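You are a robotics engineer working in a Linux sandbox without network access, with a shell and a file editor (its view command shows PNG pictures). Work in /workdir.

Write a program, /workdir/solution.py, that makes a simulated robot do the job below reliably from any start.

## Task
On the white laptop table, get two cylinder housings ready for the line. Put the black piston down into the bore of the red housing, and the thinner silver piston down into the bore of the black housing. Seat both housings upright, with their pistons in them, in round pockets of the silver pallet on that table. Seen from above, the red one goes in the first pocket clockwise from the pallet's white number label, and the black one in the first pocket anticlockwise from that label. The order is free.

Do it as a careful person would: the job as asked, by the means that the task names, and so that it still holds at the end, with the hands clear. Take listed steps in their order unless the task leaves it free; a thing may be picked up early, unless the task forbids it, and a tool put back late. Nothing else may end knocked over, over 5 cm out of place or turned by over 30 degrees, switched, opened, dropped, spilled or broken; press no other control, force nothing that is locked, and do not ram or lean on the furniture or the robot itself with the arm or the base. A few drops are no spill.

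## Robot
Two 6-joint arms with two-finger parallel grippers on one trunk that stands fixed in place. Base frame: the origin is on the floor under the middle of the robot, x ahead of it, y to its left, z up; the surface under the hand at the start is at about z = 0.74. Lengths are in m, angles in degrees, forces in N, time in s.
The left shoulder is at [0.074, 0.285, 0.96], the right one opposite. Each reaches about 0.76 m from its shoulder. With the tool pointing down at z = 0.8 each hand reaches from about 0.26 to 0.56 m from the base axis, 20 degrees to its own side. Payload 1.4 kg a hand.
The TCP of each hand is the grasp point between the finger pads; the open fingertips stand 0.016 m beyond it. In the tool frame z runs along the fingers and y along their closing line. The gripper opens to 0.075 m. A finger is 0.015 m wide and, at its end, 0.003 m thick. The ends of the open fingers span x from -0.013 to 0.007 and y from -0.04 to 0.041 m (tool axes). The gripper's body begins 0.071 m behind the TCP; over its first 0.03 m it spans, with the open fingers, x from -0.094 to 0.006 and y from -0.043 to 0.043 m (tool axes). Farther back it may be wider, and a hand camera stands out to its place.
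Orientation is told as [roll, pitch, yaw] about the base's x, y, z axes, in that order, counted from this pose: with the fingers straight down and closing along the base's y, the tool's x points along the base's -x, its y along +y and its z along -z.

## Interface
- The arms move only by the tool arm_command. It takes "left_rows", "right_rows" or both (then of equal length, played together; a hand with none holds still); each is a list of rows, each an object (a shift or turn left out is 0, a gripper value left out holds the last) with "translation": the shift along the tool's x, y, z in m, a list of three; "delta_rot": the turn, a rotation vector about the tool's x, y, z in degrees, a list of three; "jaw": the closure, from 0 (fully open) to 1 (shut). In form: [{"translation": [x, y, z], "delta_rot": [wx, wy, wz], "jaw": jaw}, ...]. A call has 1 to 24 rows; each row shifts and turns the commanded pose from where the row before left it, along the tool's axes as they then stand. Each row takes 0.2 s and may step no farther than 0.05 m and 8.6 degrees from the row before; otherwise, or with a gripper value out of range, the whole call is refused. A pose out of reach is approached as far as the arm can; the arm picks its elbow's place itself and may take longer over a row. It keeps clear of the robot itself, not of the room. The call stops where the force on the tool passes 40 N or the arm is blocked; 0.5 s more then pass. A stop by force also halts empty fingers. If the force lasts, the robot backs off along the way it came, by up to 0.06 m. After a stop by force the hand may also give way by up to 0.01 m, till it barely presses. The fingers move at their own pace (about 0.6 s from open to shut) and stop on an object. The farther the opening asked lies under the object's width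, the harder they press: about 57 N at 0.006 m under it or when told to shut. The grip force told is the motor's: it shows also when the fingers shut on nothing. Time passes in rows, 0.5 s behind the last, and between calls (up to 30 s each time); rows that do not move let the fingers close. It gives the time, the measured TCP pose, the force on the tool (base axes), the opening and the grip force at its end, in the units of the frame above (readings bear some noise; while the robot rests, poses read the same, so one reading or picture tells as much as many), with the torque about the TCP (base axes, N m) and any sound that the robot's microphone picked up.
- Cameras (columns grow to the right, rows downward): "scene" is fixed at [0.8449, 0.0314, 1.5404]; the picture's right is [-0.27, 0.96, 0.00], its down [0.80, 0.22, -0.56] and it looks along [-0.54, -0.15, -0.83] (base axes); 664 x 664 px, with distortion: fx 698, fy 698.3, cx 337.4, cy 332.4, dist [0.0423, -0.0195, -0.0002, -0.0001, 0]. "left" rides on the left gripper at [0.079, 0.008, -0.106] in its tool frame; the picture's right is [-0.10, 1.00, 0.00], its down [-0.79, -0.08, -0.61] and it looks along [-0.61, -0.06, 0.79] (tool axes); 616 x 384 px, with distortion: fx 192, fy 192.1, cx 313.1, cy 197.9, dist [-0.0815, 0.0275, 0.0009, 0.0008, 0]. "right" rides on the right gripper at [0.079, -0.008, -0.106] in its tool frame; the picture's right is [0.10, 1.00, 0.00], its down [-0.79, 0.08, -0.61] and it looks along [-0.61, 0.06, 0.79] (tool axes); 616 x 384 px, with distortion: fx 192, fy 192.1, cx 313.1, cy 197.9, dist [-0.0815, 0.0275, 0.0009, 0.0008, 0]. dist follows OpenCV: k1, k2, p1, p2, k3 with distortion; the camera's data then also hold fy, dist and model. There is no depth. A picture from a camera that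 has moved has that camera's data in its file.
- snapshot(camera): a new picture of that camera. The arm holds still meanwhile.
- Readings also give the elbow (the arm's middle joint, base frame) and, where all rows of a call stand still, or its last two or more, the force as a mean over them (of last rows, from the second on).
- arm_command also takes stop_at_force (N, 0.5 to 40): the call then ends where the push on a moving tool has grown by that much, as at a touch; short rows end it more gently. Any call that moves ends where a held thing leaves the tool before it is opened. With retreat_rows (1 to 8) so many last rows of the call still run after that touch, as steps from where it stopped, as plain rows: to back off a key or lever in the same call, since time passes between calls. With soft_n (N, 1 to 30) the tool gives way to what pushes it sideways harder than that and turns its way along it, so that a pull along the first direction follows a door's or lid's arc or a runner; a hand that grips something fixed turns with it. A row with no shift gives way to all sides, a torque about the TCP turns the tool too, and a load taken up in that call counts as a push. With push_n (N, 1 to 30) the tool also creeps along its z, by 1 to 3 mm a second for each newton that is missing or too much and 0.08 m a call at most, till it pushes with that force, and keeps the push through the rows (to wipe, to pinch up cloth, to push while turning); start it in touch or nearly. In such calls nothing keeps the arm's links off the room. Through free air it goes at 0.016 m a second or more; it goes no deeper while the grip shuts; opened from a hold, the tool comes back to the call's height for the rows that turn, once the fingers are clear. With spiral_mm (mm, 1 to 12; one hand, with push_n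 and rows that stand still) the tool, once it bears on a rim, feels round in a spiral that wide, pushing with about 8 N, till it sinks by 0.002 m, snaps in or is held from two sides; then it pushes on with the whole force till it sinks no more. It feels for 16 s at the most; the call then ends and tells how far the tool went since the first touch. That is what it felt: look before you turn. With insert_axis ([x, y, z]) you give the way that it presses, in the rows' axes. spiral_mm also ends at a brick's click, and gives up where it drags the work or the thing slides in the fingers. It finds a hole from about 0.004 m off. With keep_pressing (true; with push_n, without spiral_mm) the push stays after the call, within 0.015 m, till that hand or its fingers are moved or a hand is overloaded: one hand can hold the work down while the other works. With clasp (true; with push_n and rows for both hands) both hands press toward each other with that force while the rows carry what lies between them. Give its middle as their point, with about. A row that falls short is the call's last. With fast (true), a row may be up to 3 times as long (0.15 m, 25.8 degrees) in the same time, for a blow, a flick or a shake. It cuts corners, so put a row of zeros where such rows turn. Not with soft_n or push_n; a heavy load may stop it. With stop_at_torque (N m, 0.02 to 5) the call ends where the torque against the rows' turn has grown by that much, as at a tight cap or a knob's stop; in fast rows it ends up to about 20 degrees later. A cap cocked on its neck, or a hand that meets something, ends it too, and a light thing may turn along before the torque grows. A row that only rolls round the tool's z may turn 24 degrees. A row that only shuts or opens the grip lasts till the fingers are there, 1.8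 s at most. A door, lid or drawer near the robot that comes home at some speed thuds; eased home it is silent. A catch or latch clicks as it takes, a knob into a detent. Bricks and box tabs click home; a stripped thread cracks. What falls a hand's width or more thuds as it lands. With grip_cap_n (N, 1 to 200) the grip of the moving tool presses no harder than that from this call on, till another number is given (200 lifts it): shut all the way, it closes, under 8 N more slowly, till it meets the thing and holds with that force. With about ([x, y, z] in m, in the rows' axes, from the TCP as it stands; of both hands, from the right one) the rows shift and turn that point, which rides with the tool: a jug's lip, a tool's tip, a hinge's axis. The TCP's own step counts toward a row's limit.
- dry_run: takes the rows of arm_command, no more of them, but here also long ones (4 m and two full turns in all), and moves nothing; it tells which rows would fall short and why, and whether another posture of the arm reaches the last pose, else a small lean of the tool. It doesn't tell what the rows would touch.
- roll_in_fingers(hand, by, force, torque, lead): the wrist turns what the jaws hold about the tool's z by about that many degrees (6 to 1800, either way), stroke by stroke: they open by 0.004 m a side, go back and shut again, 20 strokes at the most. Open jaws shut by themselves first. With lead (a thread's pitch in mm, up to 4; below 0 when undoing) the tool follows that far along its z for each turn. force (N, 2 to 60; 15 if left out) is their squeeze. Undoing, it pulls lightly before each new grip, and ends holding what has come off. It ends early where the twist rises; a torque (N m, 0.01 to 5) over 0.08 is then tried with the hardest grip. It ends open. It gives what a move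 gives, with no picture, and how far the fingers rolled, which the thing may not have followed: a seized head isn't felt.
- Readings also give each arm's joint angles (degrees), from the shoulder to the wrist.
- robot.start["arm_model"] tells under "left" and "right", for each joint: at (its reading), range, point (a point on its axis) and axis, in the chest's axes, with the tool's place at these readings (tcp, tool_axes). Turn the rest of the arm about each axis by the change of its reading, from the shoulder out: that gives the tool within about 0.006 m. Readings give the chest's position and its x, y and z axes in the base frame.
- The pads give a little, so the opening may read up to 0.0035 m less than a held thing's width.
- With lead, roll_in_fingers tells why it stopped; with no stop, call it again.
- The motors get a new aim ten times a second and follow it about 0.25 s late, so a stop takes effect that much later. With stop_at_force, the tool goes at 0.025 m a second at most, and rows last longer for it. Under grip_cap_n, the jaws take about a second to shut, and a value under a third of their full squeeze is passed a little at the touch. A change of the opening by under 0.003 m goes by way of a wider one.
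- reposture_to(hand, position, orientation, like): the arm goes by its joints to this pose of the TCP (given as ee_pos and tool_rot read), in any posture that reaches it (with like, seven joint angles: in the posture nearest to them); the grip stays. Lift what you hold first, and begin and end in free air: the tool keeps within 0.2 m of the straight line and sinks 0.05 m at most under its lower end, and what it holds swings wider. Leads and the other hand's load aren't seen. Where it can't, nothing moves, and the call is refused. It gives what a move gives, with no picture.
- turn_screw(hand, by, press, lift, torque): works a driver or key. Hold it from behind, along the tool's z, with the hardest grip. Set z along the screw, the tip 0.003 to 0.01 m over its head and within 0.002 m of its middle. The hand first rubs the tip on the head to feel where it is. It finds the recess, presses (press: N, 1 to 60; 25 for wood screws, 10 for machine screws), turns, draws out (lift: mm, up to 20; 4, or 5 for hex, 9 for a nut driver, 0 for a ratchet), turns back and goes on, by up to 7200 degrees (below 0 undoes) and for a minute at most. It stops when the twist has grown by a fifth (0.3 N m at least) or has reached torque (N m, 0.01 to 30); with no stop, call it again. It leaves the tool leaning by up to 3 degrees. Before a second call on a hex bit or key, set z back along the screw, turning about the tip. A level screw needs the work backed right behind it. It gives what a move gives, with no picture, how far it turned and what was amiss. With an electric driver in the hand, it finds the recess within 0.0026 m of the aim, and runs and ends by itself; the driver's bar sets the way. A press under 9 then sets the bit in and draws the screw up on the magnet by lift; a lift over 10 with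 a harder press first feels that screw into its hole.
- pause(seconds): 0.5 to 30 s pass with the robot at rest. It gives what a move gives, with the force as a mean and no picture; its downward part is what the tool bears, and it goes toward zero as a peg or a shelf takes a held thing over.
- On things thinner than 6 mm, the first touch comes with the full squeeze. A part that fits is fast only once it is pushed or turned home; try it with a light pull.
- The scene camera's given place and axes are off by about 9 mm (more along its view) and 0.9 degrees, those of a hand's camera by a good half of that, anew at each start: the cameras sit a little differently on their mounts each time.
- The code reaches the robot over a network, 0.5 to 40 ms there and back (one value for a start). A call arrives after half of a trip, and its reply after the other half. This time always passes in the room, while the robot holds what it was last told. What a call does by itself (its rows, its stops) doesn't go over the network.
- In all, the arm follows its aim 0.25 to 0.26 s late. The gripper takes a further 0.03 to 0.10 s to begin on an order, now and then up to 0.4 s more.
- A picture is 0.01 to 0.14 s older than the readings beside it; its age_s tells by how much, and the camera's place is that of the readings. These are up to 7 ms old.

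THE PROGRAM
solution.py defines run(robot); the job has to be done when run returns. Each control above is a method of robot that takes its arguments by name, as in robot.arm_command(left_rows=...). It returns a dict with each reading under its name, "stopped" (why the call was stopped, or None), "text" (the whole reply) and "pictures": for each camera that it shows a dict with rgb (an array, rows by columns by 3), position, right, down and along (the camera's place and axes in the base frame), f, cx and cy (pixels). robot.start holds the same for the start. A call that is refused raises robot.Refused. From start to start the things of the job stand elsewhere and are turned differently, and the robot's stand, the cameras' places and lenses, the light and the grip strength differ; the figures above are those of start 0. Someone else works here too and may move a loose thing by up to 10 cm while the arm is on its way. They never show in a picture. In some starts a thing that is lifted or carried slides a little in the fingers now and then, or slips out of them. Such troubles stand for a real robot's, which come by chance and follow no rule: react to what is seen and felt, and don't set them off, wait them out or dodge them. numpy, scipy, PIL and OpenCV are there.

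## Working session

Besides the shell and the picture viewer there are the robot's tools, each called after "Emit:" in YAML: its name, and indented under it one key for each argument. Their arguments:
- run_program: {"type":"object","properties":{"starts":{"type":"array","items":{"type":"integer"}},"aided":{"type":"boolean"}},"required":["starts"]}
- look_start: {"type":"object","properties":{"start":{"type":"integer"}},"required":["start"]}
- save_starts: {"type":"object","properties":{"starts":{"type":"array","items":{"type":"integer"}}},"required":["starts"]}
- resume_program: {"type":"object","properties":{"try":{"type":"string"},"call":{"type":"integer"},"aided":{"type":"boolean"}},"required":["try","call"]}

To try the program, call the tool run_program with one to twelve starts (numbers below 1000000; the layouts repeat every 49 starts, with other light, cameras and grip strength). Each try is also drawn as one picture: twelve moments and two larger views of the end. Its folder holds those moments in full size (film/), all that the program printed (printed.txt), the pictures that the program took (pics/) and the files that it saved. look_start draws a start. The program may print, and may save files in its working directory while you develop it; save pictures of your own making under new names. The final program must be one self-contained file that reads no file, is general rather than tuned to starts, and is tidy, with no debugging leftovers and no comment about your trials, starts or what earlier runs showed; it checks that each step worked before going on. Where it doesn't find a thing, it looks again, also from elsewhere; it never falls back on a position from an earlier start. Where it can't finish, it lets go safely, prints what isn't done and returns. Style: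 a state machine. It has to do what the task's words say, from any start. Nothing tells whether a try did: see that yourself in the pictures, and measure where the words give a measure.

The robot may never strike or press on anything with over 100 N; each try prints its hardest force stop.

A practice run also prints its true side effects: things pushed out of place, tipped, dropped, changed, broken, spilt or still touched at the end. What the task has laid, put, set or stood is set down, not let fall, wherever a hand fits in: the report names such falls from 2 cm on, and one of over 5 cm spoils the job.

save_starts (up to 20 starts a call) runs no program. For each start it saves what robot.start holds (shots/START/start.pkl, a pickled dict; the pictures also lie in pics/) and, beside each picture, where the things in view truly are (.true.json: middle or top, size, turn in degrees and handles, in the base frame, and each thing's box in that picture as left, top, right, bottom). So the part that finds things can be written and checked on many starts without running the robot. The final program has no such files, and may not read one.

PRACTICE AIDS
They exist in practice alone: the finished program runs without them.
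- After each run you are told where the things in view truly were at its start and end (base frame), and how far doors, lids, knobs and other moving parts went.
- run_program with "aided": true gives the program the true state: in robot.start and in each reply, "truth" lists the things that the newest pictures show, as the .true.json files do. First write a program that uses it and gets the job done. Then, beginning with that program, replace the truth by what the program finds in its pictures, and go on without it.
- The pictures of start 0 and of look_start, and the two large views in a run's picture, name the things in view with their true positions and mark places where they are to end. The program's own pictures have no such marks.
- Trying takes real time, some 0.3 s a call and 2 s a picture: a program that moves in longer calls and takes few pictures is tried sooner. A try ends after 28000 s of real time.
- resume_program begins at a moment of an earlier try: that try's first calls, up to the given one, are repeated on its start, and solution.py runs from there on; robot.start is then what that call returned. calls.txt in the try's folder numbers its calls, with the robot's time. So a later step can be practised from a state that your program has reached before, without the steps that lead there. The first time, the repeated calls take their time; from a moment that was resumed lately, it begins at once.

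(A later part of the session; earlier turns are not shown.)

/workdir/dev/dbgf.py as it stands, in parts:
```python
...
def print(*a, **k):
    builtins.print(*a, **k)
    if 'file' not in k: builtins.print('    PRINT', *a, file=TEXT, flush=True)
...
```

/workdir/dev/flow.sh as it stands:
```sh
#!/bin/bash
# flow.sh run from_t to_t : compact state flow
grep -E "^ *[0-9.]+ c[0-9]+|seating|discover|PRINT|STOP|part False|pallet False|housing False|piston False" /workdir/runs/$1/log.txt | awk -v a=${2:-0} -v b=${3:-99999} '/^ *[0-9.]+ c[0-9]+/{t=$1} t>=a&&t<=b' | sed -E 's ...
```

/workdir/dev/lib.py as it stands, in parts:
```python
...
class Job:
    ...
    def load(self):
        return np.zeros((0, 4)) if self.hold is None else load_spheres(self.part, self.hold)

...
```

Emit:
run_program:
  starts: [189,42,43,154,17,195,196,197,198,199,200,202]
  aided: true

```text
start 189: the program ran to its end; ended at 770 s after 347 calls; force stops 0; side effects: none; picture: runs/034_start189/film.png
truly, at the start (base frame, m): large piston middle [0.726, -0.059, 0.752], turned -19.0 degrees; housing red top [0.646, -0.111, 0.743], turned -135.0 degrees; small piston middle [0.52, -0.387, 0.752], turned 126.0 degrees; housing black top [0.588, -0.289, 0.743], turned 160.0 degrees; large-bore housing middle [0.646, -0.111, 0.752], turned -145.0 degrees; fourth pocket of pallet 04 top [0.441, 0.016, 0.777], turned -47.0 degrees; small-bore housing middle [0.588, -0.289, 0.752], turned -106.0 degrees; second pocket of pallet 04 top [0.522, 0.092, 0.777], turned -47.0 degrees; network plug tab middle [0.379, -0.215, 0.765], turned to -0.0 degrees (shut 0.0, open 18.0); network plug middle [0.379, -0.214, 0.754], turned -137.0 degrees; laptop middle [0.263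, -0.378, 0.752], turned -137.0 degrees; large-bore housing middle [0.552, -0.339, 0.752], turned 135.0 degrees; laptop lid middle [0.394, -0.518, 0.869], turned to 125.1 degrees (shut 0.0, open 135.0); network lead middle [0.549, -0.046, 0.745]; carrier pallet middle [0.458, 0.079, 0.76], turned -47.0 degrees
truly, at the end (base frame, m): large piston middle [0.453, 0.02, 0.792], turned -38.0 degrees; housing red top [0.453, 0.02, 0.78], turned -112.0 degrees; small piston middle [0.529, 0.1, 0.792], turned 111.0 degrees; housing black top [0.529, 0.1, 0.78], turned -112.0 degrees; large-bore housing middle [0.453, 0.02, 0.789], turned -122.0 degrees; fourth pocket of pallet 04 top [0.452, 0.019, 0.777], turned -44.0 degrees; small-bore housing middle [0.529, 0.1, 0.789], turned -18.0 degrees; second pocket of pallet 04 top [0.529, 0.099, 0.777], turned -44.0 degrees; laptop lid middle [0.395, -0.519, 0.867], turned to 126.6 degrees (shut 0.0, open 135.0); laptop middle [0.263, -0.378, 0.752], turned -137.0 degrees; network plug tab middle [0.379, -0.215, 0.765], turned to -0.0 degrees (shut 0.0, open 18.0); network plug middle [0.379, -0.214, 0.754], turned -137.0 degrees
truly, parts that move: network plug tab turns from 0 (shut) to 18 (open) degrees: -0 at the start, -0 to -0 on the way, -0 at the end; laptop lid turns from 0 (shut) to 135 (open) degrees: 125.1 at the start, 80.3 to 126.6 on the way, 126.6 at the end; air pressure knob turns from 0 (shut) to 240 (open) degrees: 180 at the start, 180 to 180 on the way, 180 at the end
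the red housing is not seated
Done: both housings are in their pockets, each with its piston.

start 42: the program ran to its end; ended at 570 s after 254 calls; force stops 0; side effects: none; picture: runs/034_start42/film.png
truly, at the start (base frame, m): large piston middle [0.726, -0.059, 0.752], turned -19.0 degrees; housing red top [0.646, -0.111, 0.743], turned -135.0 degrees; small piston middle [0.52, -0.387, 0.752], turned 127.0 degrees; housing black top [0.588, -0.289, 0.743], turned 161.0 degrees; large-bore housing middle [0.646, -0.111, 0.752], turned -145.0 degrees; fourth pocket of pallet 04 top [0.441, 0.016, 0.777], turned -47.0 degrees; small-bore housing middle [0.588, -0.289, 0.752], turned -106.0 degrees; second pocket of pallet 04 top [0.522, 0.092, 0.777], turned -47.0 degrees; network plug tab middle [0.379, -0.215, 0.765], turned to -0.0 degrees (shut 0.0, open 18.0); network plug middle [0.379, -0.214, 0.754], turned -137.0 degrees; laptop middle [0.263, -0.378, 0.752], turned -137.0 degrees; laptop lid middle [0.394, -0.518, 0.869], turned to 125.1 degrees (shut 0.0, open 135.0); large-bore housing middle [0.552, -0.339, 0.752], turned 135.0 degrees; network lead middle [0.549, -0.046, 0.745]; carrier pallet middle [0.458, 0.079, 0.76], turned -47.0 degrees
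truly, at the end (base frame, m): large piston middle [0.443, 0.016, 0.792], turned -5.0 degrees; housing red top [0.443, 0.016, 0.78], turned -116.0 degrees; small piston middle [0.523, 0.094, 0.792], turned -131.0 degrees; housing black top [0.523, 0.094, 0.78], turned -127.0 degrees; large-bore housing middle [0.443, 0.016, 0.789], turned -126.0 degrees; fourth pocket of pallet 04 top [0.443, 0.017, 0.777], turned -46.0 degrees; small-bore housing middle [0.523, 0.094, 0.789], turned -33.0 degrees; second pocket of pallet 04 top [0.523, 0.094, 0.777], turned -46.0 degrees; laptop lid middle [0.394, -0.518, 0.869], turned to 125.1 degrees (shut 0.0, open 135.0); laptop middle [0.263, -0.378, 0.752], turned -137.0 degrees; network plug tab middle [0.379, -0.215, 0.765], turned to -0.0 degrees (shut 0.0, open 18.0)
truly, parts that move: network plug tab turns from 0 (shut) to 18 (open) degrees: -0 at the start, -0 to -0 on the way, -0 at the end; laptop lid turns from 0 (shut) to 135 (open) degrees: 125.1 at the start, 125.1 to 125.1 on the way, 125.1 at the end; air pressure knob turns from 0 (shut) to 240 (open) degrees: 180 at the start, 180 to 180 on the way, 180 at the end
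Done: both housings are in their pockets, each with its piston.

start 43: the program ran to its end; ended at 520 s after 225 calls; force stops 0; side effects: none; picture: runs/034_start43/film.png
truly, at the start (base frame, m): large piston middle [0.681, -0.257, 0.752], turned 155.0 degrees; housing red top [0.59, -0.295, 0.743], turned 39.0 degrees; small piston middle [0.518, -0.48, 0.752], turned -155.0 degrees; housing black top [0.459, -0.245, 0.743], turned -116.0 degrees; large-bore housing middle [0.59, -0.295, 0.752], turned 29.0 degrees; fourth pocket of pallet 04 top [0.415, 0.091, 0.777], turned 130.0 degrees; small-bore housing middle [0.459, -0.245, 0.752], turned -22.0 degrees; second pocket of pallet 04 top [0.33, 0.02, 0.777], turned 130.0 degrees; network plug tab middle [0.379, -0.285, 0.765], turned to -0.0 degrees (shut 0.0, open 18.0); network plug middle [0.379, -0.285, 0.754], turned -137.0 degrees; carrier pallet middle [0.394, 0.029, 0.76], turned 130.0 degrees; laptop middle [0.263, -0.448, 0.752], turned -137.0 degrees; laptop lid middle [0.394, -0.588, 0.869], turned to 125.1 degrees (shut 0.0, open 135.0); large-bore housing middle [0.552, -0.41, 0.752], turned 135.0 degrees; network lead middle [0.549, -0.116, 0.745]; charging lead middle [0.405, -0.689, 0.745]
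truly, at the end (base frame, m): large piston middle [0.416, 0.092, 0.792], turned -162.0 degrees; housing red top [0.415, 0.092, 0.78], turned 86.0 degrees; small piston middle [0.329, 0.019, 0.792], turned -128.0 degrees; housing black top [0.33, 0.019, 0.78], turned -51.0 degrees; large-bore housing middle [0.415, 0.092, 0.789], turned 76.0 degrees; fourth pocket of pallet 04 top [0.415, 0.091, 0.777], turned 130.0 degrees; small-bore housing middle [0.33, 0.019, 0.789], turned 43.0 degrees; second pocket of pallet 04 top [0.33, 0.02, 0.777], turned 130.0 degrees; laptop lid middle [0.395, -0.59, 0.867], turned to 126.5 degrees (shut 0.0, open 135.0); laptop middle [0.263, -0.448, 0.752], turned -137.0 degrees; network plug tab middle [0.379, -0.285, 0.765], turned to -0.0 degrees (shut 0.0, open 18.0); network plug middle [0.379, -0.285, 0.754], turned -137.0 degrees
truly, parts that move: network plug tab turns from 0 (shut) to 18 (open) degrees: -0 at the start, -0 to -0 on the way, -0 at the end; laptop lid turns from 0 (shut) to 135 (open) degrees: 125.1 at the start, 79.6 to 126.5 on the way, 126.5 at the end; air pressure knob turns from 0 (shut) to 240 (open) degrees: 180 at the start, 180 to 180 on the way, 180 at the end
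Done: both housings are in their pockets, each with its piston.

start 154: the program ran to its end; ended at 279 s after 144 calls; force stops 0; side effects: none; picture: runs/034_start154/film.png
truly, at the start (base frame, m): large piston middle [0.643, -0.154, 0.752], turned -27.0 degrees; housing red top [0.706, -0.18, 0.743], turned -29.0 degrees; small piston middle [0.511, -0.275, 0.752], turned 59.0 degrees; housing black top [0.57, -0.255, 0.743], turned -171.0 degrees; large-bore housing middle [0.706, -0.18, 0.752], turned -39.0 degrees; fourth pocket of pallet 04 top [0.486, 0.01, 0.777], turned -6.0 degrees; small-bore housing middle [0.57, -0.255, 0.752], turned -77.0 degrees; second pocket of pallet 04 top [0.497, 0.12, 0.777], turned -6.0 degrees; laptop lid middle [0.394, -0.518, 0.869], turned to 125.1 degrees (shut 0.0, open 135.0); carrier pallet middle [0.457, 0.069, 0.76], turned -6.0 degrees; network plug tab middle [0.379, -0.215, 0.765], turned to -0.0 degrees (shut 0.0, open 18.0); network plug middle [0.379, -0.214, 0.754], turned -137.0 degrees; laptop middle [0.263, -0.378, 0.752], turned -137.0 degrees; large-bore housing middle [0.552, -0.339, 0.752], turned 135.0 degrees; network lead middle [0.549, -0.046, 0.745]; paper sheet middle [0.792, -0.3, 0.74]
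truly, at the end (base frame, m): large piston middle [0.495, 0.017, 0.792], turned -8.0 degrees; housing red top [0.494, 0.017, 0.78], turned -3.0 degrees; small piston middle [0.503, 0.129, 0.792], turned -180.0 degrees; housing black top [0.503, 0.129, 0.78], turned -97.0 degrees; large-bore housing middle [0.494, 0.017, 0.789], turned -13.0 degrees; fourth pocket of pallet 04 top [0.495, 0.018, 0.777], turned -4.0 degrees; small-bore housing middle [0.503, 0.129, 0.789], turned -3.0 degrees; second pocket of pallet 04 top [0.502, 0.128, 0.777], turned -4.0 degrees; laptop lid middle [0.394, -0.518, 0.869], turned to 125.1 degrees (shut 0.0, open 135.0); laptop middle [0.263, -0.378, 0.752], turned -137.0 degrees; network plug tab middle [0.379, -0.215, 0.765], turned to -0.0 degrees (shut 0.0, open 18.0); network plug middle [0.379, -0.214, 0.754], turned -137.0 degrees
truly, parts that move: laptop lid turns from 0 (shut) to 135 (open) degrees: 125.1 at the start, 125.1 to 125.1 on the way, 125.1 at the end; network plug tab turns from 0 (shut) to 18 (open) degrees: -0 at the start, -0 to -0 on the way, -0 at the end; air pressure knob turns from 0 (shut) to 240 (open) degrees: 180 at the start, 180 to 180 on the way, 180 at the end
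Done: both housings are in their pockets, each with its piston.

start 17: the program ran to its end; ended at 367 s after 171 calls; force stops 0; side effects: housing silver was pushed out of place; picture: runs/034_start17/film.png
truly, at the start (base frame, m): large piston middle [0.618, -0.303, 0.752], turned 169.0 degrees; housing red top [0.524, -0.284, 0.743], turned 147.0 degrees; small piston middle [0.477, -0.419, 0.752], turned -40.0 degrees; housing black top [0.464, -0.256, 0.743], turned -4.0 degrees; large-bore housing middle [0.524, -0.284, 0.752], turned 137.0 degrees; fourth pocket of pallet 04 top [0.343, -0.027, 0.777], turned -93.0 degrees; small-bore housing middle [0.464, -0.256, 0.752], turned 90.0 degrees; second pocket of pallet 04 top [0.453, -0.033, 0.777], turned -93.0 degrees; laptop lid middle [0.358, -0.553, 0.869], turned to 125.1 degrees (shut 0.0, open 135.0); laptop middle [0.228, -0.413, 0.752], turned -137.0 degrees; carrier pallet middle [0.4, 0.004, 0.76], turned -93.0 degrees; network plug tab middle [0.344, -0.25, 0.765], turned to -0.0 degrees (shut 0.0, open 18.0); network plug middle [0.344, -0.25, 0.754], turned -137.0 degrees; charging plug middle [0.235, -0.597, 0.752], turned -137.0 degrees; large-bore housing middle [0.516, -0.375, 0.752], turned 135.0 degrees; network lead middle [0.514, -0.081, 0.745]
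truly, at the end (base frame, m): large piston middle [0.343, -0.028, 0.792], turned -146.0 degrees; housing red top [0.344, -0.028, 0.78], turned -170.0 degrees; small piston middle [0.456, -0.03, 0.792], turned 21.0 degrees; housing black top [0.456, -0.03, 0.78], turned 32.0 degrees; large-bore housing middle [0.344, -0.028, 0.789], turned -180.0 degrees; fourth pocket of pallet 04 top [0.345, -0.027, 0.777], turned -92.0 degrees; small-bore housing middle [0.456, -0.03, 0.789], turned 126.0 degrees; second pocket of pallet 04 top [0.456, -0.031, 0.777], turned -92.0 degrees; laptop lid middle [0.358, -0.553, 0.869], turned to 125.1 degrees (shut 0.0, open 135.0); laptop middle [0.228, -0.413, 0.752], turned -137.0 degrees; network plug tab middle [0.344, -0.25, 0.765], turned to -0.0 degrees (shut 0.0, open 18.0); network plug middle [0.344, -0.25, 0.754], turned -137.0 degrees; charging plug middle [0.235, -0.597, 0.752], turned -137.0 degrees
truly, parts that move: laptop lid turns from 0 (shut) to 135 (open) degrees: 125.1 at the start, 125.1 to 125.1 on the way, 125.1 at the end; network plug tab turns from 0 (shut) to 18 (open) degrees: -0 at the start, -0 to -0 on the way, -0 at the end; air pressure knob turns from 0 (shut) to 240 (open) degrees: 180 at the start, 180 to 180 on the way, 180 at the end
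Done: both housings are in their pockets, each with its piston.

start 195: the program ran to its end; ended at 261 s after 156 calls; force stops 0; side effects: none; picture: runs/034_start195/film.png
truly, at the start (base frame, m): large piston middle [0.723, -0.103, 0.752], turned -59.0 degrees; housing red top [0.67, -0.185, 0.743], turned 33.0 degrees; small piston middle [0.497, -0.241, 0.752], turned 8.0 degrees; housing black top [0.581, -0.234, 0.743], turned -98.0 degrees; large-bore housing middle [0.67, -0.185, 0.752], turned 23.0 degrees; fourth pocket of pallet 04 top [0.304, -0.078, 0.777], turned -55.0 degrees; small-bore housing middle [0.581, -0.234, 0.752], turned -4.0 degrees; second pocket of pallet 04 top [0.395, -0.015, 0.777], turned -55.0 degrees; network plug tab middle [0.344, -0.25, 0.765], turned to -0.0 degrees (shut 0.0, open 18.0); network plug middle [0.344, -0.25, 0.754], turned -137.0 degrees; carrier pallet middle [0.331, -0.018, 0.76], turned -55.0 degrees; laptop middle [0.228, -0.413, 0.752], turned -137.0 degrees; network lead middle [0.514, -0.081, 0.745]; large-bore housing middle [0.516, -0.375, 0.752], turned 135.0 degrees; laptop lid middle [0.358, -0.553, 0.869], turned to 125.1 degrees (shut 0.0, open 135.0)
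truly, at the end (base frame, m): large piston middle [0.304, -0.079, 0.792], turned -27.0 degrees; housing red top [0.304, -0.078, 0.78], turned 68.0 degrees; small piston middle [0.395, -0.014, 0.792], turned 44.0 degrees; housing black top [0.395, -0.015, 0.78], turned -63.0 degrees; large-bore housing middle [0.304, -0.078, 0.789], turned 58.0 degrees; fourth pocket of pallet 04 top [0.305, -0.078, 0.777], turned -55.0 degrees; small-bore housing middle [0.395, -0.015, 0.789], turned 31.0 degrees; second pocket of pallet 04 top [0.396, -0.015, 0.777], turned -55.0 degrees; laptop lid middle [0.358, -0.553, 0.869], turned to 125.1 degrees (shut 0.0, open 135.0); laptop middle [0.228, -0.413, 0.752], turned -137.0 degrees; network plug tab middle [0.344, -0.25, 0.765], turned to -0.0 degrees (shut 0.0, open 18.0); network plug middle [0.344, -0.25, 0.754], turned -137.0 degrees
truly, parts that move: network plug tab turns from 0 (shut) to 18 (open) degrees: -0 at the start, -0 to -0 on the way, -0 at the end; laptop lid turns from 0 (shut) to 135 (open) degrees: 125.1 at the start, 125.1 to 125.1 on the way, 125.1 at the end; air pressure knob turns from 0 (shut) to 240 (open) degrees: 180 at the start, 180 to 180 on the way, 180 at the end
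Done: both housings are in their pockets, each with its piston.

start 196: the program ran to its end; ended at 743 s after 275 calls; force stops 0; side effects: none; picture: runs/034_start196/film.png
truly, at the start (base frame, m): large piston middle [0.654, -0.234, 0.752], turned -20.0 degrees; housing red top [0.497, -0.279, 0.743], turned -120.0 degrees; small piston middle [0.449, -0.339, 0.752], turned -133.0 degrees; housing black top [0.462, -0.214, 0.743], turned -99.0 degrees; large-bore housing middle [0.497, -0.279, 0.752], turned -130.0 degrees; fourth pocket of pallet 04 top [0.367, -0.044, 0.777], turned -20.0 degrees; small-bore housing middle [0.462, -0.214, 0.752], turned -5.0 degrees; second pocket of pallet 04 top [0.405, 0.061, 0.777], turned -20.0 degrees; carrier pallet middle [0.354, 0.021, 0.76], turned -20.0 degrees; network plug tab middle [0.308, -0.285, 0.765], turned to -0.0 degrees (shut 0.0, open 18.0); network plug middle [0.309, -0.285, 0.754], turned -137.0 degrees; large-bore housing middle [0.481, -0.41, 0.752], turned 135.0 degrees; laptop lid middle [0.323, -0.588, 0.869], turned to 125.1 degrees (shut 0.0, open 135.0); laptop middle [0.192, -0.448, 0.752], turned -137.0 degrees; network lead middle [0.479, -0.116, 0.745]
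truly, at the end (base frame, m): large piston middle [0.367, -0.045, 0.792], turned 26.0 degrees; housing red top [0.367, -0.044, 0.78], turned -81.0 degrees; small piston middle [0.405, 0.06, 0.792], turned -77.0 degrees; housing black top [0.405, 0.06, 0.78], turned -69.0 degrees; large-bore housing middle [0.367, -0.044, 0.789], turned -91.0 degrees; fourth pocket of pallet 04 top [0.367, -0.044, 0.777], turned -20.0 degrees; small-bore housing middle [0.405, 0.06, 0.789], turned 25.0 degrees; second pocket of pallet 04 top [0.405, 0.061, 0.777], turned -20.0 degrees; laptop lid middle [0.324, -0.59, 0.867], turned to 126.1 degrees (shut 0.0, open 135.0); laptop middle [0.192, -0.448, 0.752], turned -137.0 degrees; network plug tab middle [0.308, -0.285, 0.765], turned to -0.0 degrees (shut 0.0, open 18.0); network plug middle [0.309, -0.285, 0.754], turned -137.0 degrees; large-bore housing middle [0.481, -0.41, 0.752], turned 135.0 degrees
truly, parts that move: network plug tab turns from 0 (shut) to 18 (open) degrees: -0 at the start, -0 to -0 on the way, -0 at the end; laptop lid turns from 0 (shut) to 135 (open) degrees: 125.1 at the start, 77.2 to 126.3 on the way, 126.1 at the end; air pressure knob turns from 0 (shut) to 240 (open) degrees: 180 at the start, 180 to 180 on the way, 180 at the end
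slide: stopped in row 1 (right hand): the held thing left the tool; the commanded pose is now the measured one
the silver piston has slipped out
Not done: the silver piston is not in its place.

start 197: the program ran to its end; ended at 290 s after 176 calls; force stops 0; side effects: none; picture: runs/034_start197/film.png
truly, at the start (base frame, m): large piston middle [0.627, -0.066, 0.752], turned -149.0 degrees; housing red top [0.588, -0.229, 0.743], turned -25.0 degrees; small piston middle [0.471, -0.239, 0.752], turned -112.0 degrees; housing black top [0.425, -0.1, 0.752], turned 135.0 degrees; large-bore housing middle [0.588, -0.229, 0.752], turned -35.0 degrees; fourth pocket of pallet 04 top [0.393, 0.079, 0.777], turned 83.0 degrees; small-bore housing middle [0.429, -0.102, 0.761], turned -125.0 degrees; second pocket of pallet 04 top [0.283, 0.092, 0.777], turned 83.0 degrees; network plug tab middle [0.308, -0.215, 0.765], turned to -0.0 degrees (shut 0.0, open 18.0); network plug middle [0.309, -0.214, 0.754], turned -137.0 degrees; large-bore housing middle [0.481, -0.339, 0.752], turned 135.0 degrees; network lead middle [0.482, -0.05, 0.746]; laptop middle [0.192, -0.378, 0.752], turned -137.0 degrees; laptop lid middle [0.323, -0.518, 0.869], turned to 125.1 degrees (shut 0.0, open 135.0); carrier pallet middle [0.333, 0.052, 0.76], turned 83.0 degrees; paper sheet middle [0.721, -0.3, 0.74]
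truly, at the end (base frame, m): large piston middle [0.393, 0.078, 0.792], turned -124.0 degrees; housing red top [0.392, 0.078, 0.78], turned 23.0 degrees; small piston middle [0.284, 0.091, 0.792], turned -49.0 degrees; housing black top [0.284, 0.092, 0.78], turned -173.0 degrees; large-bore housing middle [0.392, 0.078, 0.789], turned 13.0 degrees; fourth pocket of pallet 04 top [0.393, 0.078, 0.777], turned 83.0 degrees; small-bore housing middle [0.284, 0.092, 0.789], turned -79.0 degrees; second pocket of pallet 04 top [0.283, 0.092, 0.777], turned 83.0 degrees; laptop lid middle [0.323, -0.518, 0.868], turned to 125.3 degrees (shut 0.0, open 135.0); laptop middle [0.192, -0.378, 0.752], turned -137.0 degrees; network plug tab middle [0.308, -0.215, 0.765], turned to -0.0 degrees (shut 0.0, open 18.0); network plug middle [0.309, -0.214, 0.754], turned -137.0 degrees; large-bore housing middle [0.481, -0.339, 0.752], turned 135.0 degrees
truly, parts that move: network plug tab turns from 0 (shut) to 18 (open) degrees: -0 at the start, -0 to -0 on the way, -0 at the end; laptop lid turns from 0 (shut) to 135 (open) degrees: 125.1 at the start, 125.1 to 125.3 on the way, 125.3 at the end; air pressure knob turns from 0 (shut) to 240 (open) degrees: 180 at the start, 180 to 180 on the way, 180 at the end
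the red housing is not seated
Done: both housings are in their pockets, each with its piston.

start 198: the program ran to its end; ended at 233 s after 136 calls; force stops 0; side effects: none; picture: runs/034_start198/film.png
truly, at the start (base frame, m): large piston middle [0.548, -0.223, 0.752], turned -164.0 degrees; housing red top [0.595, -0.26, 0.743], turned -135.0 degrees; small piston middle [0.577, -0.308, 0.752], turned -83.0 degrees; housing black top [0.474, -0.179, 0.743], turned 41.0 degrees; large-bore housing middle [0.595, -0.26, 0.752], turned -145.0 degrees; fourth pocket of pallet 04 top [0.374, -0.008, 0.777], turned 136.0 degrees; small-bore housing middle [0.474, -0.179, 0.752], turned 135.0 degrees; second pocket of pallet 04 top [0.296, -0.088, 0.777], turned 136.0 degrees; laptop lid middle [0.358, -0.553, 0.869], turned to 125.1 degrees (shut 0.0, open 135.0); carrier pallet middle [0.359, -0.072, 0.76], turned 136.0 degrees; network plug tab middle [0.344, -0.25, 0.765], turned to -0.0 degrees (shut 0.0, open 18.0); network plug middle [0.344, -0.25, 0.754], turned -137.0 degrees; large-bore housing middle [0.516, -0.375, 0.752], turned 135.0 degrees; laptop middle [0.228, -0.413, 0.752], turned -137.0 degrees; network lead middle [0.514, -0.081, 0.745]; paper sheet middle [0.757, -0.335, 0.74]
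truly, at the end (base frame, m): large piston middle [0.373, -0.009, 0.792], turned -132.0 degrees; housing red top [0.373, -0.009, 0.78], turned -97.0 degrees; small piston middle [0.296, -0.089, 0.792], turned -26.0 degrees; housing black top [0.297, -0.089, 0.78], turned 64.0 degrees; large-bore housing middle [0.373, -0.009, 0.789], turned -107.0 degrees; fourth pocket of pallet 04 top [0.374, -0.008, 0.777], turned 136.0 degrees; small-bore housing middle [0.297, -0.089, 0.789], turned 158.0 degrees; second pocket of pallet 04 top [0.297, -0.088, 0.777], turned 136.0 degrees; laptop lid middle [0.358, -0.553, 0.869], turned to 125.1 degrees (shut 0.0, open 135.0); laptop middle [0.228, -0.413, 0.752], turned -137.0 degrees; network plug tab middle [0.344, -0.25, 0.765], turned to -0.0 degrees (shut 0.0, open 18.0); network plug middle [0.344, -0.25, 0.754], turned -137.0 degrees
truly, parts that move: laptop lid turns from 0 (shut) to 135 (open) degrees: 125.1 at the start, 125.1 to 125.1 on the way, 125.1 at the end; network plug tab turns from 0 (shut) to 18 (open) degrees: -0 at the start, -0 to -0 on the way, -0 at the end; air pressure knob turns from 0 (shut) to 240 (open) degrees: 180 at the start, 180 to 180 on the way, 180 at the end
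Done: both housings are in their pockets, each with its piston.

start 199: the program ran to its end; ended at 277 s after 166 calls; force stops 0; side effects: none; picture: runs/034_start199/film.png
truly, at the start (base frame, m): large piston middle [0.722, -0.152, 0.752], turned -23.0 degrees; housing red top [0.643, -0.247, 0.743], turned -109.0 degrees; small piston middle [0.559, -0.354, 0.752], turned 132.0 degrees; housing black top [0.545, -0.301, 0.743], turned 37.0 degrees; large-bore housing middle [0.643, -0.247, 0.752], turned -119.0 degrees; fourth pocket of pallet 04 top [0.451, 0.04, 0.777], turned 78.0 degrees; small-bore housing middle [0.545, -0.301, 0.752], turned 131.0 degrees; second pocket of pallet 04 top [0.342, 0.063, 0.777], turned 78.0 degrees; carrier pallet middle [0.389, 0.018, 0.76], turned 78.0 degrees; network plug tab middle [0.344, -0.25, 0.765], turned to -0.0 degrees (shut 0.0, open 18.0); network plug middle [0.344, -0.25, 0.754], turned -137.0 degrees; laptop middle [0.228, -0.413, 0.752], turned -137.0 degrees; laptop lid middle [0.358, -0.553, 0.869], turned to 125.1 degrees (shut 0.0, open 135.0); network lead middle [0.514, -0.081, 0.745]; large-bore housing middle [0.516, -0.375, 0.752], turned 135.0 degrees
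truly, at the end (base frame, m): large piston middle [0.449, 0.039, 0.792], turned -10.0 degrees; housing red top [0.45, 0.039, 0.78], turned -74.0 degrees; small piston middle [0.342, 0.063, 0.792], turned -167.0 degrees; housing black top [0.342, 0.063, 0.78], turned 84.0 degrees; large-bore housing middle [0.45, 0.039, 0.789], turned -84.0 degrees; fourth pocket of pallet 04 top [0.451, 0.04, 0.777], turned 78.0 degrees; small-bore housing middle [0.342, 0.063, 0.789], turned 178.0 degrees; second pocket of pallet 04 top [0.343, 0.063, 0.777], turned 78.0 degrees; laptop lid middle [0.358, -0.553, 0.869], turned to 125.1 degrees (shut 0.0, open 135.0); laptop middle [0.228, -0.413, 0.752], turned -137.0 degrees; network plug tab middle [0.344, -0.25, 0.765], turned to -0.0 degrees (shut 0.0, open 18.0); network plug middle [0.344, -0.25, 0.754], turned -137.0 degrees
truly, parts that move: network plug tab turns from 0 (shut) to 18 (open) degrees: -0 at the start, -0 to -0 on the way, -0 at the end; laptop lid turns from 0 (shut) to 135 (open) degrees: 125.1 at the start, 125.1 to 125.1 on the way, 125.1 at the end; air pressure knob turns from 0 (shut) to 240 (open) degrees: 180 at the start, 180 to 180 on the way, 180 at the end
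Done: both housings are in their pockets, each with its piston.

start 200: the program ran to its end; ended at 242 s after 136 calls; force stops 0; side effects: none; picture: runs/034_start200/film.png
truly, at the start (base frame, m): large piston middle [0.709, -0.232, 0.752], turned 93.0 degrees; housing red top [0.677, -0.28, 0.743], turned 126.0 degrees; small piston middle [0.607, -0.32, 0.752], turned -165.0 degrees; housing black top [0.515, -0.298, 0.743], turned -94.0 degrees; large-bore housing middle [0.677, -0.28, 0.752], turned 116.0 degrees; fourth pocket of pallet 04 top [0.259, -0.065, 0.777], turned -122.0 degrees; small-bore housing middle [0.515, -0.298, 0.752], turned 0.0 degrees; second pocket of pallet 04 top [0.353, -0.124, 0.777], turned -122.0 degrees; carrier pallet middle [0.325, -0.066, 0.76], turned -122.0 degrees; network plug tab middle [0.379, -0.285, 0.765], turned to -0.0 degrees (shut 0.0, open 18.0); network plug middle [0.379, -0.285, 0.754], turned -137.0 degrees; laptop middle [0.263, -0.448, 0.752], turned -137.0 degrees; laptop lid middle [0.394, -0.588, 0.869], turned to 125.1 degrees (shut 0.0, open 135.0); network lead middle [0.549, -0.116, 0.745]; large-bore housing middle [0.552, -0.41, 0.752], turned 135.0 degrees
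truly, at the end (base frame, m): large piston middle [0.259, -0.064, 0.792], turned 161.0 degrees; housing red top [0.26, -0.064, 0.78], turned -134.0 degrees; small piston middle [0.352, -0.124, 0.792], turned -135.0 degrees; housing black top [0.352, -0.123, 0.78], turned -65.0 degrees; large-bore housing middle [0.26, -0.064, 0.789], turned -144.0 degrees; fourth pocket of pallet 04 top [0.26, -0.063, 0.777], turned -123.0 degrees; small-bore housing middle [0.352, -0.123, 0.789], turned 29.0 degrees; second pocket of pallet 04 top [0.353, -0.123, 0.777], turned -123.0 degrees; laptop lid middle [0.394, -0.588, 0.869], turned to 125.1 degrees (shut 0.0, open 135.0); laptop middle [0.263, -0.448, 0.752], turned -137.0 degrees; network plug tab middle [0.379, -0.285, 0.765], turned to -0.0 degrees (shut 0.0, open 18.0); network plug middle [0.379, -0.285, 0.754], turned -137.0 degrees
truly, parts that move: network plug tab turns from 0 (shut) to 18 (open) degrees: -0 at the start, -0 to -0 on the way, -0 at the end; laptop lid turns from 0 (shut) to 135 (open) degrees: 125.1 at the start, 125.1 to 125.1 on the way, 125.1 at the end
Done: both housings are in their pockets, each with its piston.

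start 202: the program ran to its end; ended at 758 s after 291 calls; force stops 0; side effects: none; picture: runs/034_start202/film.png
truly, at the start (base frame, m): large piston middle [0.668, -0.173, 0.752], turned -17.0 degrees; housing red top [0.477, -0.277, 0.743], turned -56.0 degrees; small piston middle [0.434, -0.378, 0.752], turned -90.0 degrees; housing black top [0.399, -0.31, 0.743], turned -76.0 degrees; large-bore housing middle [0.477, -0.277, 0.752], turned -66.0 degrees; fourth pocket of pallet 04 top [0.471, -0.009, 0.777], turned 28.0 degrees; small-bore housing middle [0.399, -0.31, 0.752], turned 18.0 degrees; second pocket of pallet 04 top [0.419, 0.089, 0.777], turned 28.0 degrees; network plug tab middle [0.308, -0.285, 0.765], turned to -0.0 degrees (shut 0.0, open 18.0); network plug middle [0.309, -0.285, 0.754], turned -137.0 degrees; laptop lid middle [0.323, -0.588, 0.869], turned to 125.1 degrees (shut 0.0, open 135.0); large-bore housing middle [0.481, -0.41, 0.752], turned 135.0 degrees; laptop middle [0.192, -0.448, 0.752], turned -137.0 degrees; network lead middle [0.479, -0.116, 0.745]; air shut-off valve middle [0.727, 0.55, 0.853], turned to 90.0 degrees (shut 0.0, open 90.0); emergency stop middle [0.537, 0.742, 0.87], slid to 0.0 (shut 0.0, open 0.007)
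truly, at the end (base frame, m): large piston middle [0.472, -0.006, 0.792], turned 14.0 degrees; housing red top [0.472, -0.007, 0.78], turned -26.0 degrees; small piston middle [0.332, -0.414, 0.77], turned 177.0 degrees; housing black top [0.422, 0.093, 0.78], turned -24.0 degrees; large-bore housing middle [0.472, -0.007, 0.789], turned -36.0 degrees; fourth pocket of pallet 04 top [0.473, -0.006, 0.777], turned 26.0 degrees; small-bore housing middle [0.422, 0.093, 0.789], turned 70.0 degrees; second pocket of pallet 04 top [0.423, 0.093, 0.777], turned 26.0 degrees; laptop lid middle [0.325, -0.591, 0.866], turned to 127.0 degrees (shut 0.0, open 135.0); laptop middle [0.192, -0.448, 0.752], turned -137.0 degrees; network plug tab middle [0.308, -0.285, 0.765], turned to -0.0 degrees (shut 0.0, open 18.0); network plug middle [0.309, -0.285, 0.754], turned -137.0 degrees; large-bore housing middle [0.481, -0.41, 0.752], turned 135.0 degrees
truly, parts that move: network plug tab turns from 0 (shut) to 18 (open) degrees: -0 at the start, -0 to -0 on the way, -0 at the end; laptop lid turns from 0 (shut) to 135 (open) degrees: 125.1 at the start, 79.7 to 127 on the way, 127 at the end; air shut-off valve turns from 0 (shut) to 90 (open) degrees: 90 at the start, 90 to 90 on the way, 90 at the end; emergency stop slides from 0 (shut) to 7 (open) mm: 0 at the start, 0 to 0 on the way, 0 at the end; main switch turns from 0 (shut) to 90 (open) degrees: 90 at the start, 90 to 90 on the way, 90 at the end; air pressure knob turns from 0 (shut) to 240 (open) degrees: 180 at the start, 180 to 180 on the way, 180 at the end
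the silver piston is not seated
Not done: the silver piston is not in its place.
```

```bash
cd /workdir/dev; ./flow.sh 034_start202 130 | cut -c1-4000; echo; ./flow.sh 034_start17 130 | cut -c1-2000; echo; ./flow.sh 034_start196 150 | cut -c1-2500
```

```text
131 slide rh r|139 inspect rh r|seating 0.53 TRUE [0. 0. 12.] t0|140 choose rh r|140 approach sp r|163 grip sp r|166 lift sp r|168 carry sp r|175 align sp r|185 land sp r|187 slide sp r|213 inspect sp r|seating 0.74 TRUE [0. 1. 12.] t0|p False (array([1., -1., 5.]), 0.5) TRUE [-4. 16. 38.] t1|seating 0.80 TRUE [0. 1. 13.] t2|p False (array([0.5, 0. , 2. ]), 2.4) TRUE [-4. 17. 38.] t9|seating 0.72 TRUE [0. 2. 13.] t3|p False (array([1., -1., 5.]), 0.2) TRUE [-18. 5. 37.] t3|seating -0.92 TRUE [1. 2. 15.] t7|p False (array([0., -1., 20.]), 7.0) TRUE [ 6. 16. 37.] t2|PRINT the sp is not seated|232 search sp r|disc no|232 search sp r|disc no|244 search sp r|disc no|260 search sp r|disc no|275 search sp r|disc no|286 search sp r|disc no|295 search sp r|disc no|306 search sp r|disc no|314 search sp r|disc no|322 search sp r|disc no|333 search sp r|disc no|333 search sp r|333 tip_lid sp r|333 choose sp r|333 sight_lid sp r|346 swing_lid sp r|370 sight_lid sp r|376 choose sp r|376 examine sp r|387 choose sp r|387 approach sp r|400 examine sp r|part False |405 search sp r|disc no|405 search sp r|disc no|416 search sp r|disc True [387.2 97. 781. ] 0|431 choose sp r|431 approach sp r|454 examine sp r|part False |461 search sp r|disc no|468 search sp r|disc no|480 search sp r|disc no|489 search sp r|disc no|504 search sp r|disc no|512 search sp r|disc no|520 search sp r|disc no|531 search sp r|disc no|531 search sp r|disc no|531 search sp r|disc no|546 search sp r|disc True [390.5 91.3 792.7] 109|560 choose sp r|560 examine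 sp r|585 search sp r|disc no|592 search sp r|disc no|604 search sp r|disc no|611 search sp r|disc no|624 search sp r|disc no|631 search sp r|disc no|639 search sp r|disc no|649 search sp r|disc no|649 search sp r|disc no|649 search sp r|disc no|663 give_up sp r|663 choose sp r|663 approach bp r|681 grip bp r|684 lift bp r|686 carry bp r|690 align bp r|698 land bp r|700 slide bp r|707 inspect bp r|seating 0.76 TRUE [-1. -1. 12.] t0|709 choose bp r|709 inspect bh r|seating 0.67 TRUE [-1. 0. 12.] t0|713 choose bh r|713 sight_lid None r|723 swing_lid None r|745 sight_lid None r|754 choose None r|754 finish None r|PRINT Not done: the sp is not in its place.|

131 slide rh r|137 inspect rh r|seating 0.67 TRUE [0. 0. 12.] t0|139 choose rh r|139 examine sp r|part False |147 search sp r|disc no|147 search sp r|disc no|157 search sp r|disc no|174 search sp r|disc no|189 search sp r|disc True [473.7 -427. 740. ] 0|200 choose sp r|200 examine sp r|207 choose sp r|207 approach sp r|258 grip sp r|262 lift sp r|265 carry sp r|265 put_aside sp r|273 choose sp r|273 approach sp r|285 grip sp r|288 lift sp r|290 carry sp r|294 align sp r|297 land sp r|299 slide sp r|306 inspect sp r|seating 0.60 TRUE [0. 1. 12.] t0|308 choose sp r|308 approach bp r|321 grip bp r|324 lift bp r|326 carry bp r|331 align bp r|341 land bp r|343 slide bp r|350 inspect bp r|seating 0.77 TRUE [-1. -1. 12.] t0|352 choose bp r|352 inspect sp r|seating 0.61 TRUE [0. 1. 12.] t0|356 choose sp r|356 finish None r|PRINT Done: both hs are in their pockets, each with its p.|

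153 grip sp r|156 lift sp r|158 carry sp r|164 align sp r|171 land sp r|172 slide sp r|STOP/SOUND stopped in row 1 (right hand): the held thing left the tool; the commanded pose is now the measurone [] [0.4, 0.2, -0.1]|PRINT slide: stopped in row 1 (right hand): the held thing left the tool; the commanded pose is now the measurone|180 recover sp r|PRINT the sp has slipped out|183 search sp r|disc no|183 search sp r|disc no|192 search sp r|disc True [398. 68.6 805.9] 29|205 choose sp r|205 approach sp r|226 choose sp r|226 approach sp r|240 choose sp r|240 approach sp r|part False |251 search sp r|disc no|258 search sp r|disc no|268 search sp r|disc no|278 search sp r|disc no|290 search sp r|disc no|299 search sp r|disc no|308 search sp r|disc no|320 search sp r|disc no|320 search sp r|320 tip_lid sp r|320 choose sp r|320 sight_lid sp r|332 swing_lid sp r|355 sight_lid sp r|362 choose sp r|362 approach sp r|part False |374 search sp r|disc no|374 search sp r|disc no|384 search sp r|disc no|399 search sp r|disc no|416 search sp r|disc no|427 search sp r|disc no|434 search sp r|disc no|448 search sp r|disc no|456 search sp r|disc no|465 search sp r|disc no|478 search sp r|disc no|478 search sp r|disc no|478 search sp r|disc True [393. 60.6 806.7] 36|491 choose sp r|491 approach sp r|part False |505 search sp r|disc True [398. 68.6 806.8] 37|517 choose sp r|517 approach sp r|539 choose sp r|539 approach sp r|548 choose sp r|548 approach sp r|565 choose sp r|565 approach sp r|part False |576 search sp r|disc no|582 search sp r|disc no|594 search sp r|disc no|603 search sp r|disc no|616 search sp r|disc no|624 search sp r|disc no|631 search sp r|disc no|642 search sp r|disc no|642 search sp r|disc no|642 search sp r|disc no|654 give_up sp r|654 choose sp r|654 approach bp r|669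 grip bp r|672 lift bp r|675 carry bp r|680 align bp r|683 land bp r|686 slide bp r|693 inspect bp r|seating 0.75 TRUE [0. 0. 12.] t0|695 choose bp r|695 inspect bh r|seating 0.54 TRUE [0. -1. 12.] t0|699 choose bh r|699 sight_lid None r|708 swing_lid None r|734 sight_lid None r|739 choose None r|739 finish None r|PRINT Not done: the sp is not in its place.|
```

```bash
cd /workdir/dev; awk '/^ *[0-9.]+ c[0-9]+/{t=$1} t>=163&&t<=214' ../runs/034_start202/log.txt | grep -v correct | cut -c1-200 | head -60; cat > cmds.py <<'EOF'
import sys,pickle
run,a,b=sys.argv[1],float(sys.argv[2]),float(sys.argv[3])
for e in pickle.load(open(f'/workdir/runs/{run}/log.pkl','rb')):
    if e['k']=='cmd' and a<=e['t']<=b: print(e['call'],e['state'],e['rows'],e['t'],e['f'],e['pos'],e['w'])
EOF
PYTHONPATH=.:$PYTHONPATH python cmds.py 034_start202 185 216; echo;  awk '/^ *[0-9.]+ c[0-9]+/{t=$1} t>=153&&t<=184' ../runs/034_start196/log.txt | grep -v correct | cut -c1-200 | head -60; python cmds.py 034_start196 170 184
```

```text
 163.2 c86 grip silver piston r w24.1 q[-12.  27. 137. -21.  -0.  -1.] cpu58
    grasp error (tool) [ 2.1 -1.1  0.1]
 166.1 c89 lift silver piston r w7.5 q[-12.  27. 137. -22.  -0.  -1.] cpu58
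    look 21 right
    hold [11.7  0.4 25.3] lean 38.7 change [-0.7  0.4 -0.4] -1.2   
 168.4 c92 carry silver piston r w7.5 q[-12.  14. 134.  -7.  -0.  -1.] cpu58
 175.7 c94 align silver piston r w7.2 q[47. 47. 67. 41. -1. -1.] cpu59
    look 22 right
    hold [11.6  0.5 25.2] lean 36.7 change [-0.   0.1 -0.1] -2.0  est [-3.3 -7.  63.6] t11 TRUE [ -5. -10.  63.] t14
    pallet True moved [-2.   0.4 -0.3]
    housing True [-0.1 -0.9 -0. ] tilt 0.2
    look 23 right
    hold [11.7  0.4 25.2] lean 36.0 change [ 0.  -0.1 -0. ] -0.7  est [-2.3 -3.9 46.5] t11 TRUE [-3. -5. 48.] t14
    pallet True moved [0.5 0.6 0. ]
    housing True [-0.1 -1.  -0. ] tilt 0.2
    before nudge [-6.2 -0.6  9.8]
    finger height 10.8
 185.5 c100 land silver piston r w7.2 q[47. 50. 65. 41. -1. -1.] cpu61
    slide cost 0.4 tilt 12 off [-8.3 -0.2  9.5] droop [ 0.1 -0.2  0.2  0.3  0.2  0.1]
    pressed to [-5.2 -0.4 -1.2] [-4.5, -3.0, 1.3]
 187.1 c101 slide silver piston r w7.2 q[47. 52. 65. 40. -1. -1.] cpu61
    pressed to [ 2.5  0.  -8.7] [-6.9, -7.5, 0.4]
    pressed to [  1.3  -1.2 -11.2] [6.1, 7.0, -2.3]
 213.9 c128 inspect silver piston r w7.1 q[47. 44. 75. 30. -1. -1.] cpu62
    look 24 right
    pallet True moved [ 0.2 -0.9  0.1]
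      fit black housing x7 merit 0.76 sup 0.49 seen 1.00 ev 25 z 776.6 tilt 1.2
    seating 0.74 TRUE [ 0.  1. 12.] t0
    housing True [-1.  -0.3 -0.1] tilt 0.2
    piston False (array([ 1., -1.,  5.]), 0.5) TRUE [-4. 16. 38.] t1
    look 25 right
    pallet True moved [ 0.7 -0.7 -0.1]
      fit black housing x7 merit 0.76 sup 0.55 seen 1.00 ev 31 z 776.6 tilt 2.0
    seating 0.80 TRUE [ 0.  1. 13.] t2
    housing True [-0.3  0.4 -0.1] tilt 0.3
    piston False (array([0.5, 0. , 2. ]), 2.4) TRUE [-4. 17. 38.] t9
    look 26 right
    pallet True moved [1.9 0.  0.3]
      fit black housing x7 merit 0.66 sup 0.43 seen 1.00 ev 20 z 777.6 tilt 1.3
    seating 0.72 TRUE [ 0.  2. 13.] t3
    housing True [-0.   1.   0.1] tilt 0.1
    piston False (array([ 1., -1.,  5.]), 0.2) TRUE [-18.   5.  37.] t3
    look 27 right
    pallet True moved [-1.6  1.3 -0.4]
      fit black housing x7 merit 0.68 sup 0.55 seen 1.00 ev 30 z 778.6 tilt 5.9
    seating -0.92 TRUE [ 1.  2. 15.] t7
    housing True [2.  2.2 0.3] tilt 0.3
    piston False (array([ 0., -1., 20.]), 7.0) TRUE [ 6. 16. 37.] t2
    PRINT the silver piston is not seated
100 align 7 185.5 [0.3, -0.7, -0.5] [0.4183, 0.086, 0.8404] 0.0072
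101 land 5 187.1 [-4.5, -3.0, 1.3] [0.4205, 0.0881, 0.8296] 0.0072
102 slide 5 188.6 [-6.9, -7.5, 0.4] [0.4256, 0.0942, 0.8221] 0.0072
103 slide 6 190.4 [6.1, 7.0, -2.3] [0.4234, 0.0901, 0.819] 0.0072
104 slide 1 191.4 [-5.9, -5.2, 0.3] [0.4239, 0.0895, 0.8183] 0.0072
105 slide 1 192.6 [1.1, 1.8, 0.5] [0.4241, 0.0907, 0.8187] 0.0111
106 slide 1 193.3 [-2.2, -0.8, 0.1] [0.4241, 0.0906, 0.8185] 0.0111
107 slide 1 194.3 [-0.2, 0.4, -0.2] [0.4238, 0.0909, 0.8186] 0.0074
108 slide 1 195.1 [-0.9, -0.1, 0.4] [0.4238, 0.0909, 0.8186] 0.0074
109 slide 2 196.0 [0.3, 1.0, -2.5] [0.4238, 0.0903, 0.82] 0.0074
110 slide 1 196.8 [8.0, 8.1, 0.6] [0.4244, 0.0899, 0.8188] 0.0074
111 slide 1 198.1 [-1.0, -0.4, -0.6] [0.4235, 0.0907, 0.8185] 0.011
112 slide 1 198.9 [1.5, 1.6, -1.0] [0.4237, 0.0904, 0.818] 0.011
113 slide 1 199.8 [0.4, 0.0, 0.0] [0.4229, 0.0911, 0.8181] 0.0072
114 slide 1 200.6 [0.0, -1.3, -0.1] [0.423, 0.091, 0.818] 0.0072
115 slide 2 201.5 [5.1, 5.2, -1.1] [0.4237, 0.0908, 0.8202] 0.0072
116 slide 1 202.4 [-4.0, -4.0, -0.7] [0.4232, 0.0907, 0.8177] 0.0072
117 slide 1 203.8 [0.5, -0.1, 0.2] [0.4233, 0.091, 0.818] 0.0111
118 slide 1 204.5 [-3.1, -3.2, -0.4] [0.4228, 0.0912, 0.8177] 0.0111
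119 slide 1 205.5 [-0.5, -0.3, 0.6] [0.423, 0.091, 0.8178] 0.0072
120 slide 1 206.2 [-0.4, -0.2, 0.3] [0.423, 0.091, 0.8178] 0.0072
121 slide 2 207.2 [1.8, 2.4, -2.0] [0.4231, 0.0906, 0.8202] 0.0072
122 slide 1 207.9 [3.7, 5.1, -0.3] [0.4233, 0.0904, 0.8189] 0.0072
123 slide 1 209.3 [0.8, 0.2, 0.3] [0.4229, 0.0907, 0.8187] 0.0111
124 slide 1 210.1 [3.2, 3.1, -0.2] [0.4234, 0.0904, 0.8184] 0.0111
125 slide 1 211.0 [-0.1, -0.7, -0.4] [0.4225, 0.0908, 0.8182] 0.0071
126 slide 1 211.8 [-0.1, -0.5, 0.3] [0.4225, 0.0908, 0.8182] 0.0071
127 slide 2 212.7 [3.8, 4.0, -2.1] [0.4227, 0.0906, 0.8211] 0.0071
128 slide 3 213.9 [0.3, 1.2, -2.1] [0.422, 0.0892, 0.8539] 0.0071
129 inspect 4 215.5 [-2.4, -2.7, 0.7] [0.4194, 0.1075, 0.842] 0.0071

 153.3 c81 grip silver piston r w24.1 q[ -6.  28. 134. -20.  -1.   2.] cpu54
    grasp error (tool) [ 0.5 -0.1  0.1]
 156.3 c84 lift silver piston r w7.3 q[ -6.  28. 134. -20.  -1.   1.] cpu54
    look 21 right
    hold [14.4  0.2 25. ] lean 39.5 change [-0.8  0.2 -0.4] -0.8   
 158.4 c87 carry silver piston r w7.3 q[ -6.  16. 131.  -5.  -1.   1.] cpu55
 164.3 c88 align silver piston r w7.3 q[45. 47. 66. 50. -2.  1.] cpu55
    look 22 right
    hold [14.2  0.2 25.1] lean 37.3 change [-0.2  0.1  0.1] -2.1  est [-1.5 -4.6 62.7] t18 TRUE [-4. -6. 63.] t21
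    pallet True moved [ 1.3  2.  -0.2]
    housing True [ 0.3 -0.3  0.1] tilt 0.1
    look 23 right
    hold [14.1  0.3 25.2] lean 36.7 change [-0.1  0.   0.1] -0.7  est [-2.8 -3.5 45.4] t20 TRUE [-3. -5. 46.] t23
    pallet True moved [-0.8  0.5  0.1]
    housing True [ 0.1 -0.3  0. ] tilt 0.1
    before nudge [-8.4 -1.   9.3]
    finger height 12.3
 171.2 c92 land silver piston r w7.3 q[45. 51. 62. 52. -2.  1.] cpu58
    slide cost 0.0 tilt 20 off [-7.4  0.2 11.1] droop [ 0.3  0.5 -0.7  0.3  0.2  0. ]
    pressed to [-5.2 -0.3 -0.9] [-3.6, -4.8, 2.8]
 172.9 c93 slide silver piston r w7.3 q[45. 53. 62. 50. -2.  1.] cpu58
    pressed to [  2.3  -0.1 -10.2] [-5.4, -5.3, -0.2]
    pressed to [  1.6   0.2 -12.7] [4.4, 4.0, -0.4]
    STOP/SOUND stopped in row 1 (right hand): the held thing left the tool; the commanded pose is now the measured one [] [0.4, 0.2, -0.1]
    PRINT slide: stopped in row 1 (right hand): the held thing left the tool; the commanded pose is now the measured one
 180.8 c99 recover silver piston r w0.1 q[45. 42. 86. 24. -2.  1.] cpu58
    anchored None
    PRINT the silver piston has slipped out
    anchored None
 183.7 c102 search silver piston r w0.1 q[45. 36. 93. 24. -2.  1.] cpu58
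    look 24 right
      search silver piston floor 0.781 merit 0.66 sup 0.32 [355.   46.  792.3] 104
    discover silver piston False False False
 183.7 c103 search silver piston r w0.1 q[45. 36. 93. 24. -2.  1.] cpu65
    look 25 right
      search silver piston floor 0.781 merit 0.52 sup 0.15 [337.6  21.1 779.7] 1
    discover silver piston False False False
92 align 7 171.2 [0.6, 0.0, 0.7] [0.4048, 0.0566, 0.8417] 0.0073
93 land 6 172.9 [-3.6, -4.8, 2.8] [0.4068, 0.0579, 0.8296] 0.0073
94 slide 7 174.8 [-5.4, -5.3, -0.2] [0.4121, 0.0637, 0.8203] 0.0073
95 slide 9 177.2 [4.4, 4.0, -0.4] [0.4074, 0.0593, 0.8169] 0.0073
96 slide 1 177.9 [-0.6, -2.1, 1.4] [0.4072, 0.0594, 0.8164] 0.0073
97 slide 1 178.7 [-1.7, -2.8, 1.0] [0.4072, 0.0593, 0.8173] 0.0111
98 slide 1 179.4 [-1.3, -2.0, 0.7] [0.4073, 0.0594, 0.8173] 0.0111
99 slide 1 180.8 [0.4, 0.2, -0.1] [0.4091, 0.0603, 0.8178] 0.0001
101 recover 4 182.9 [5.2, 4.0, -0.2] [0.3901, 0.0427, 0.8354] 0.0001
```

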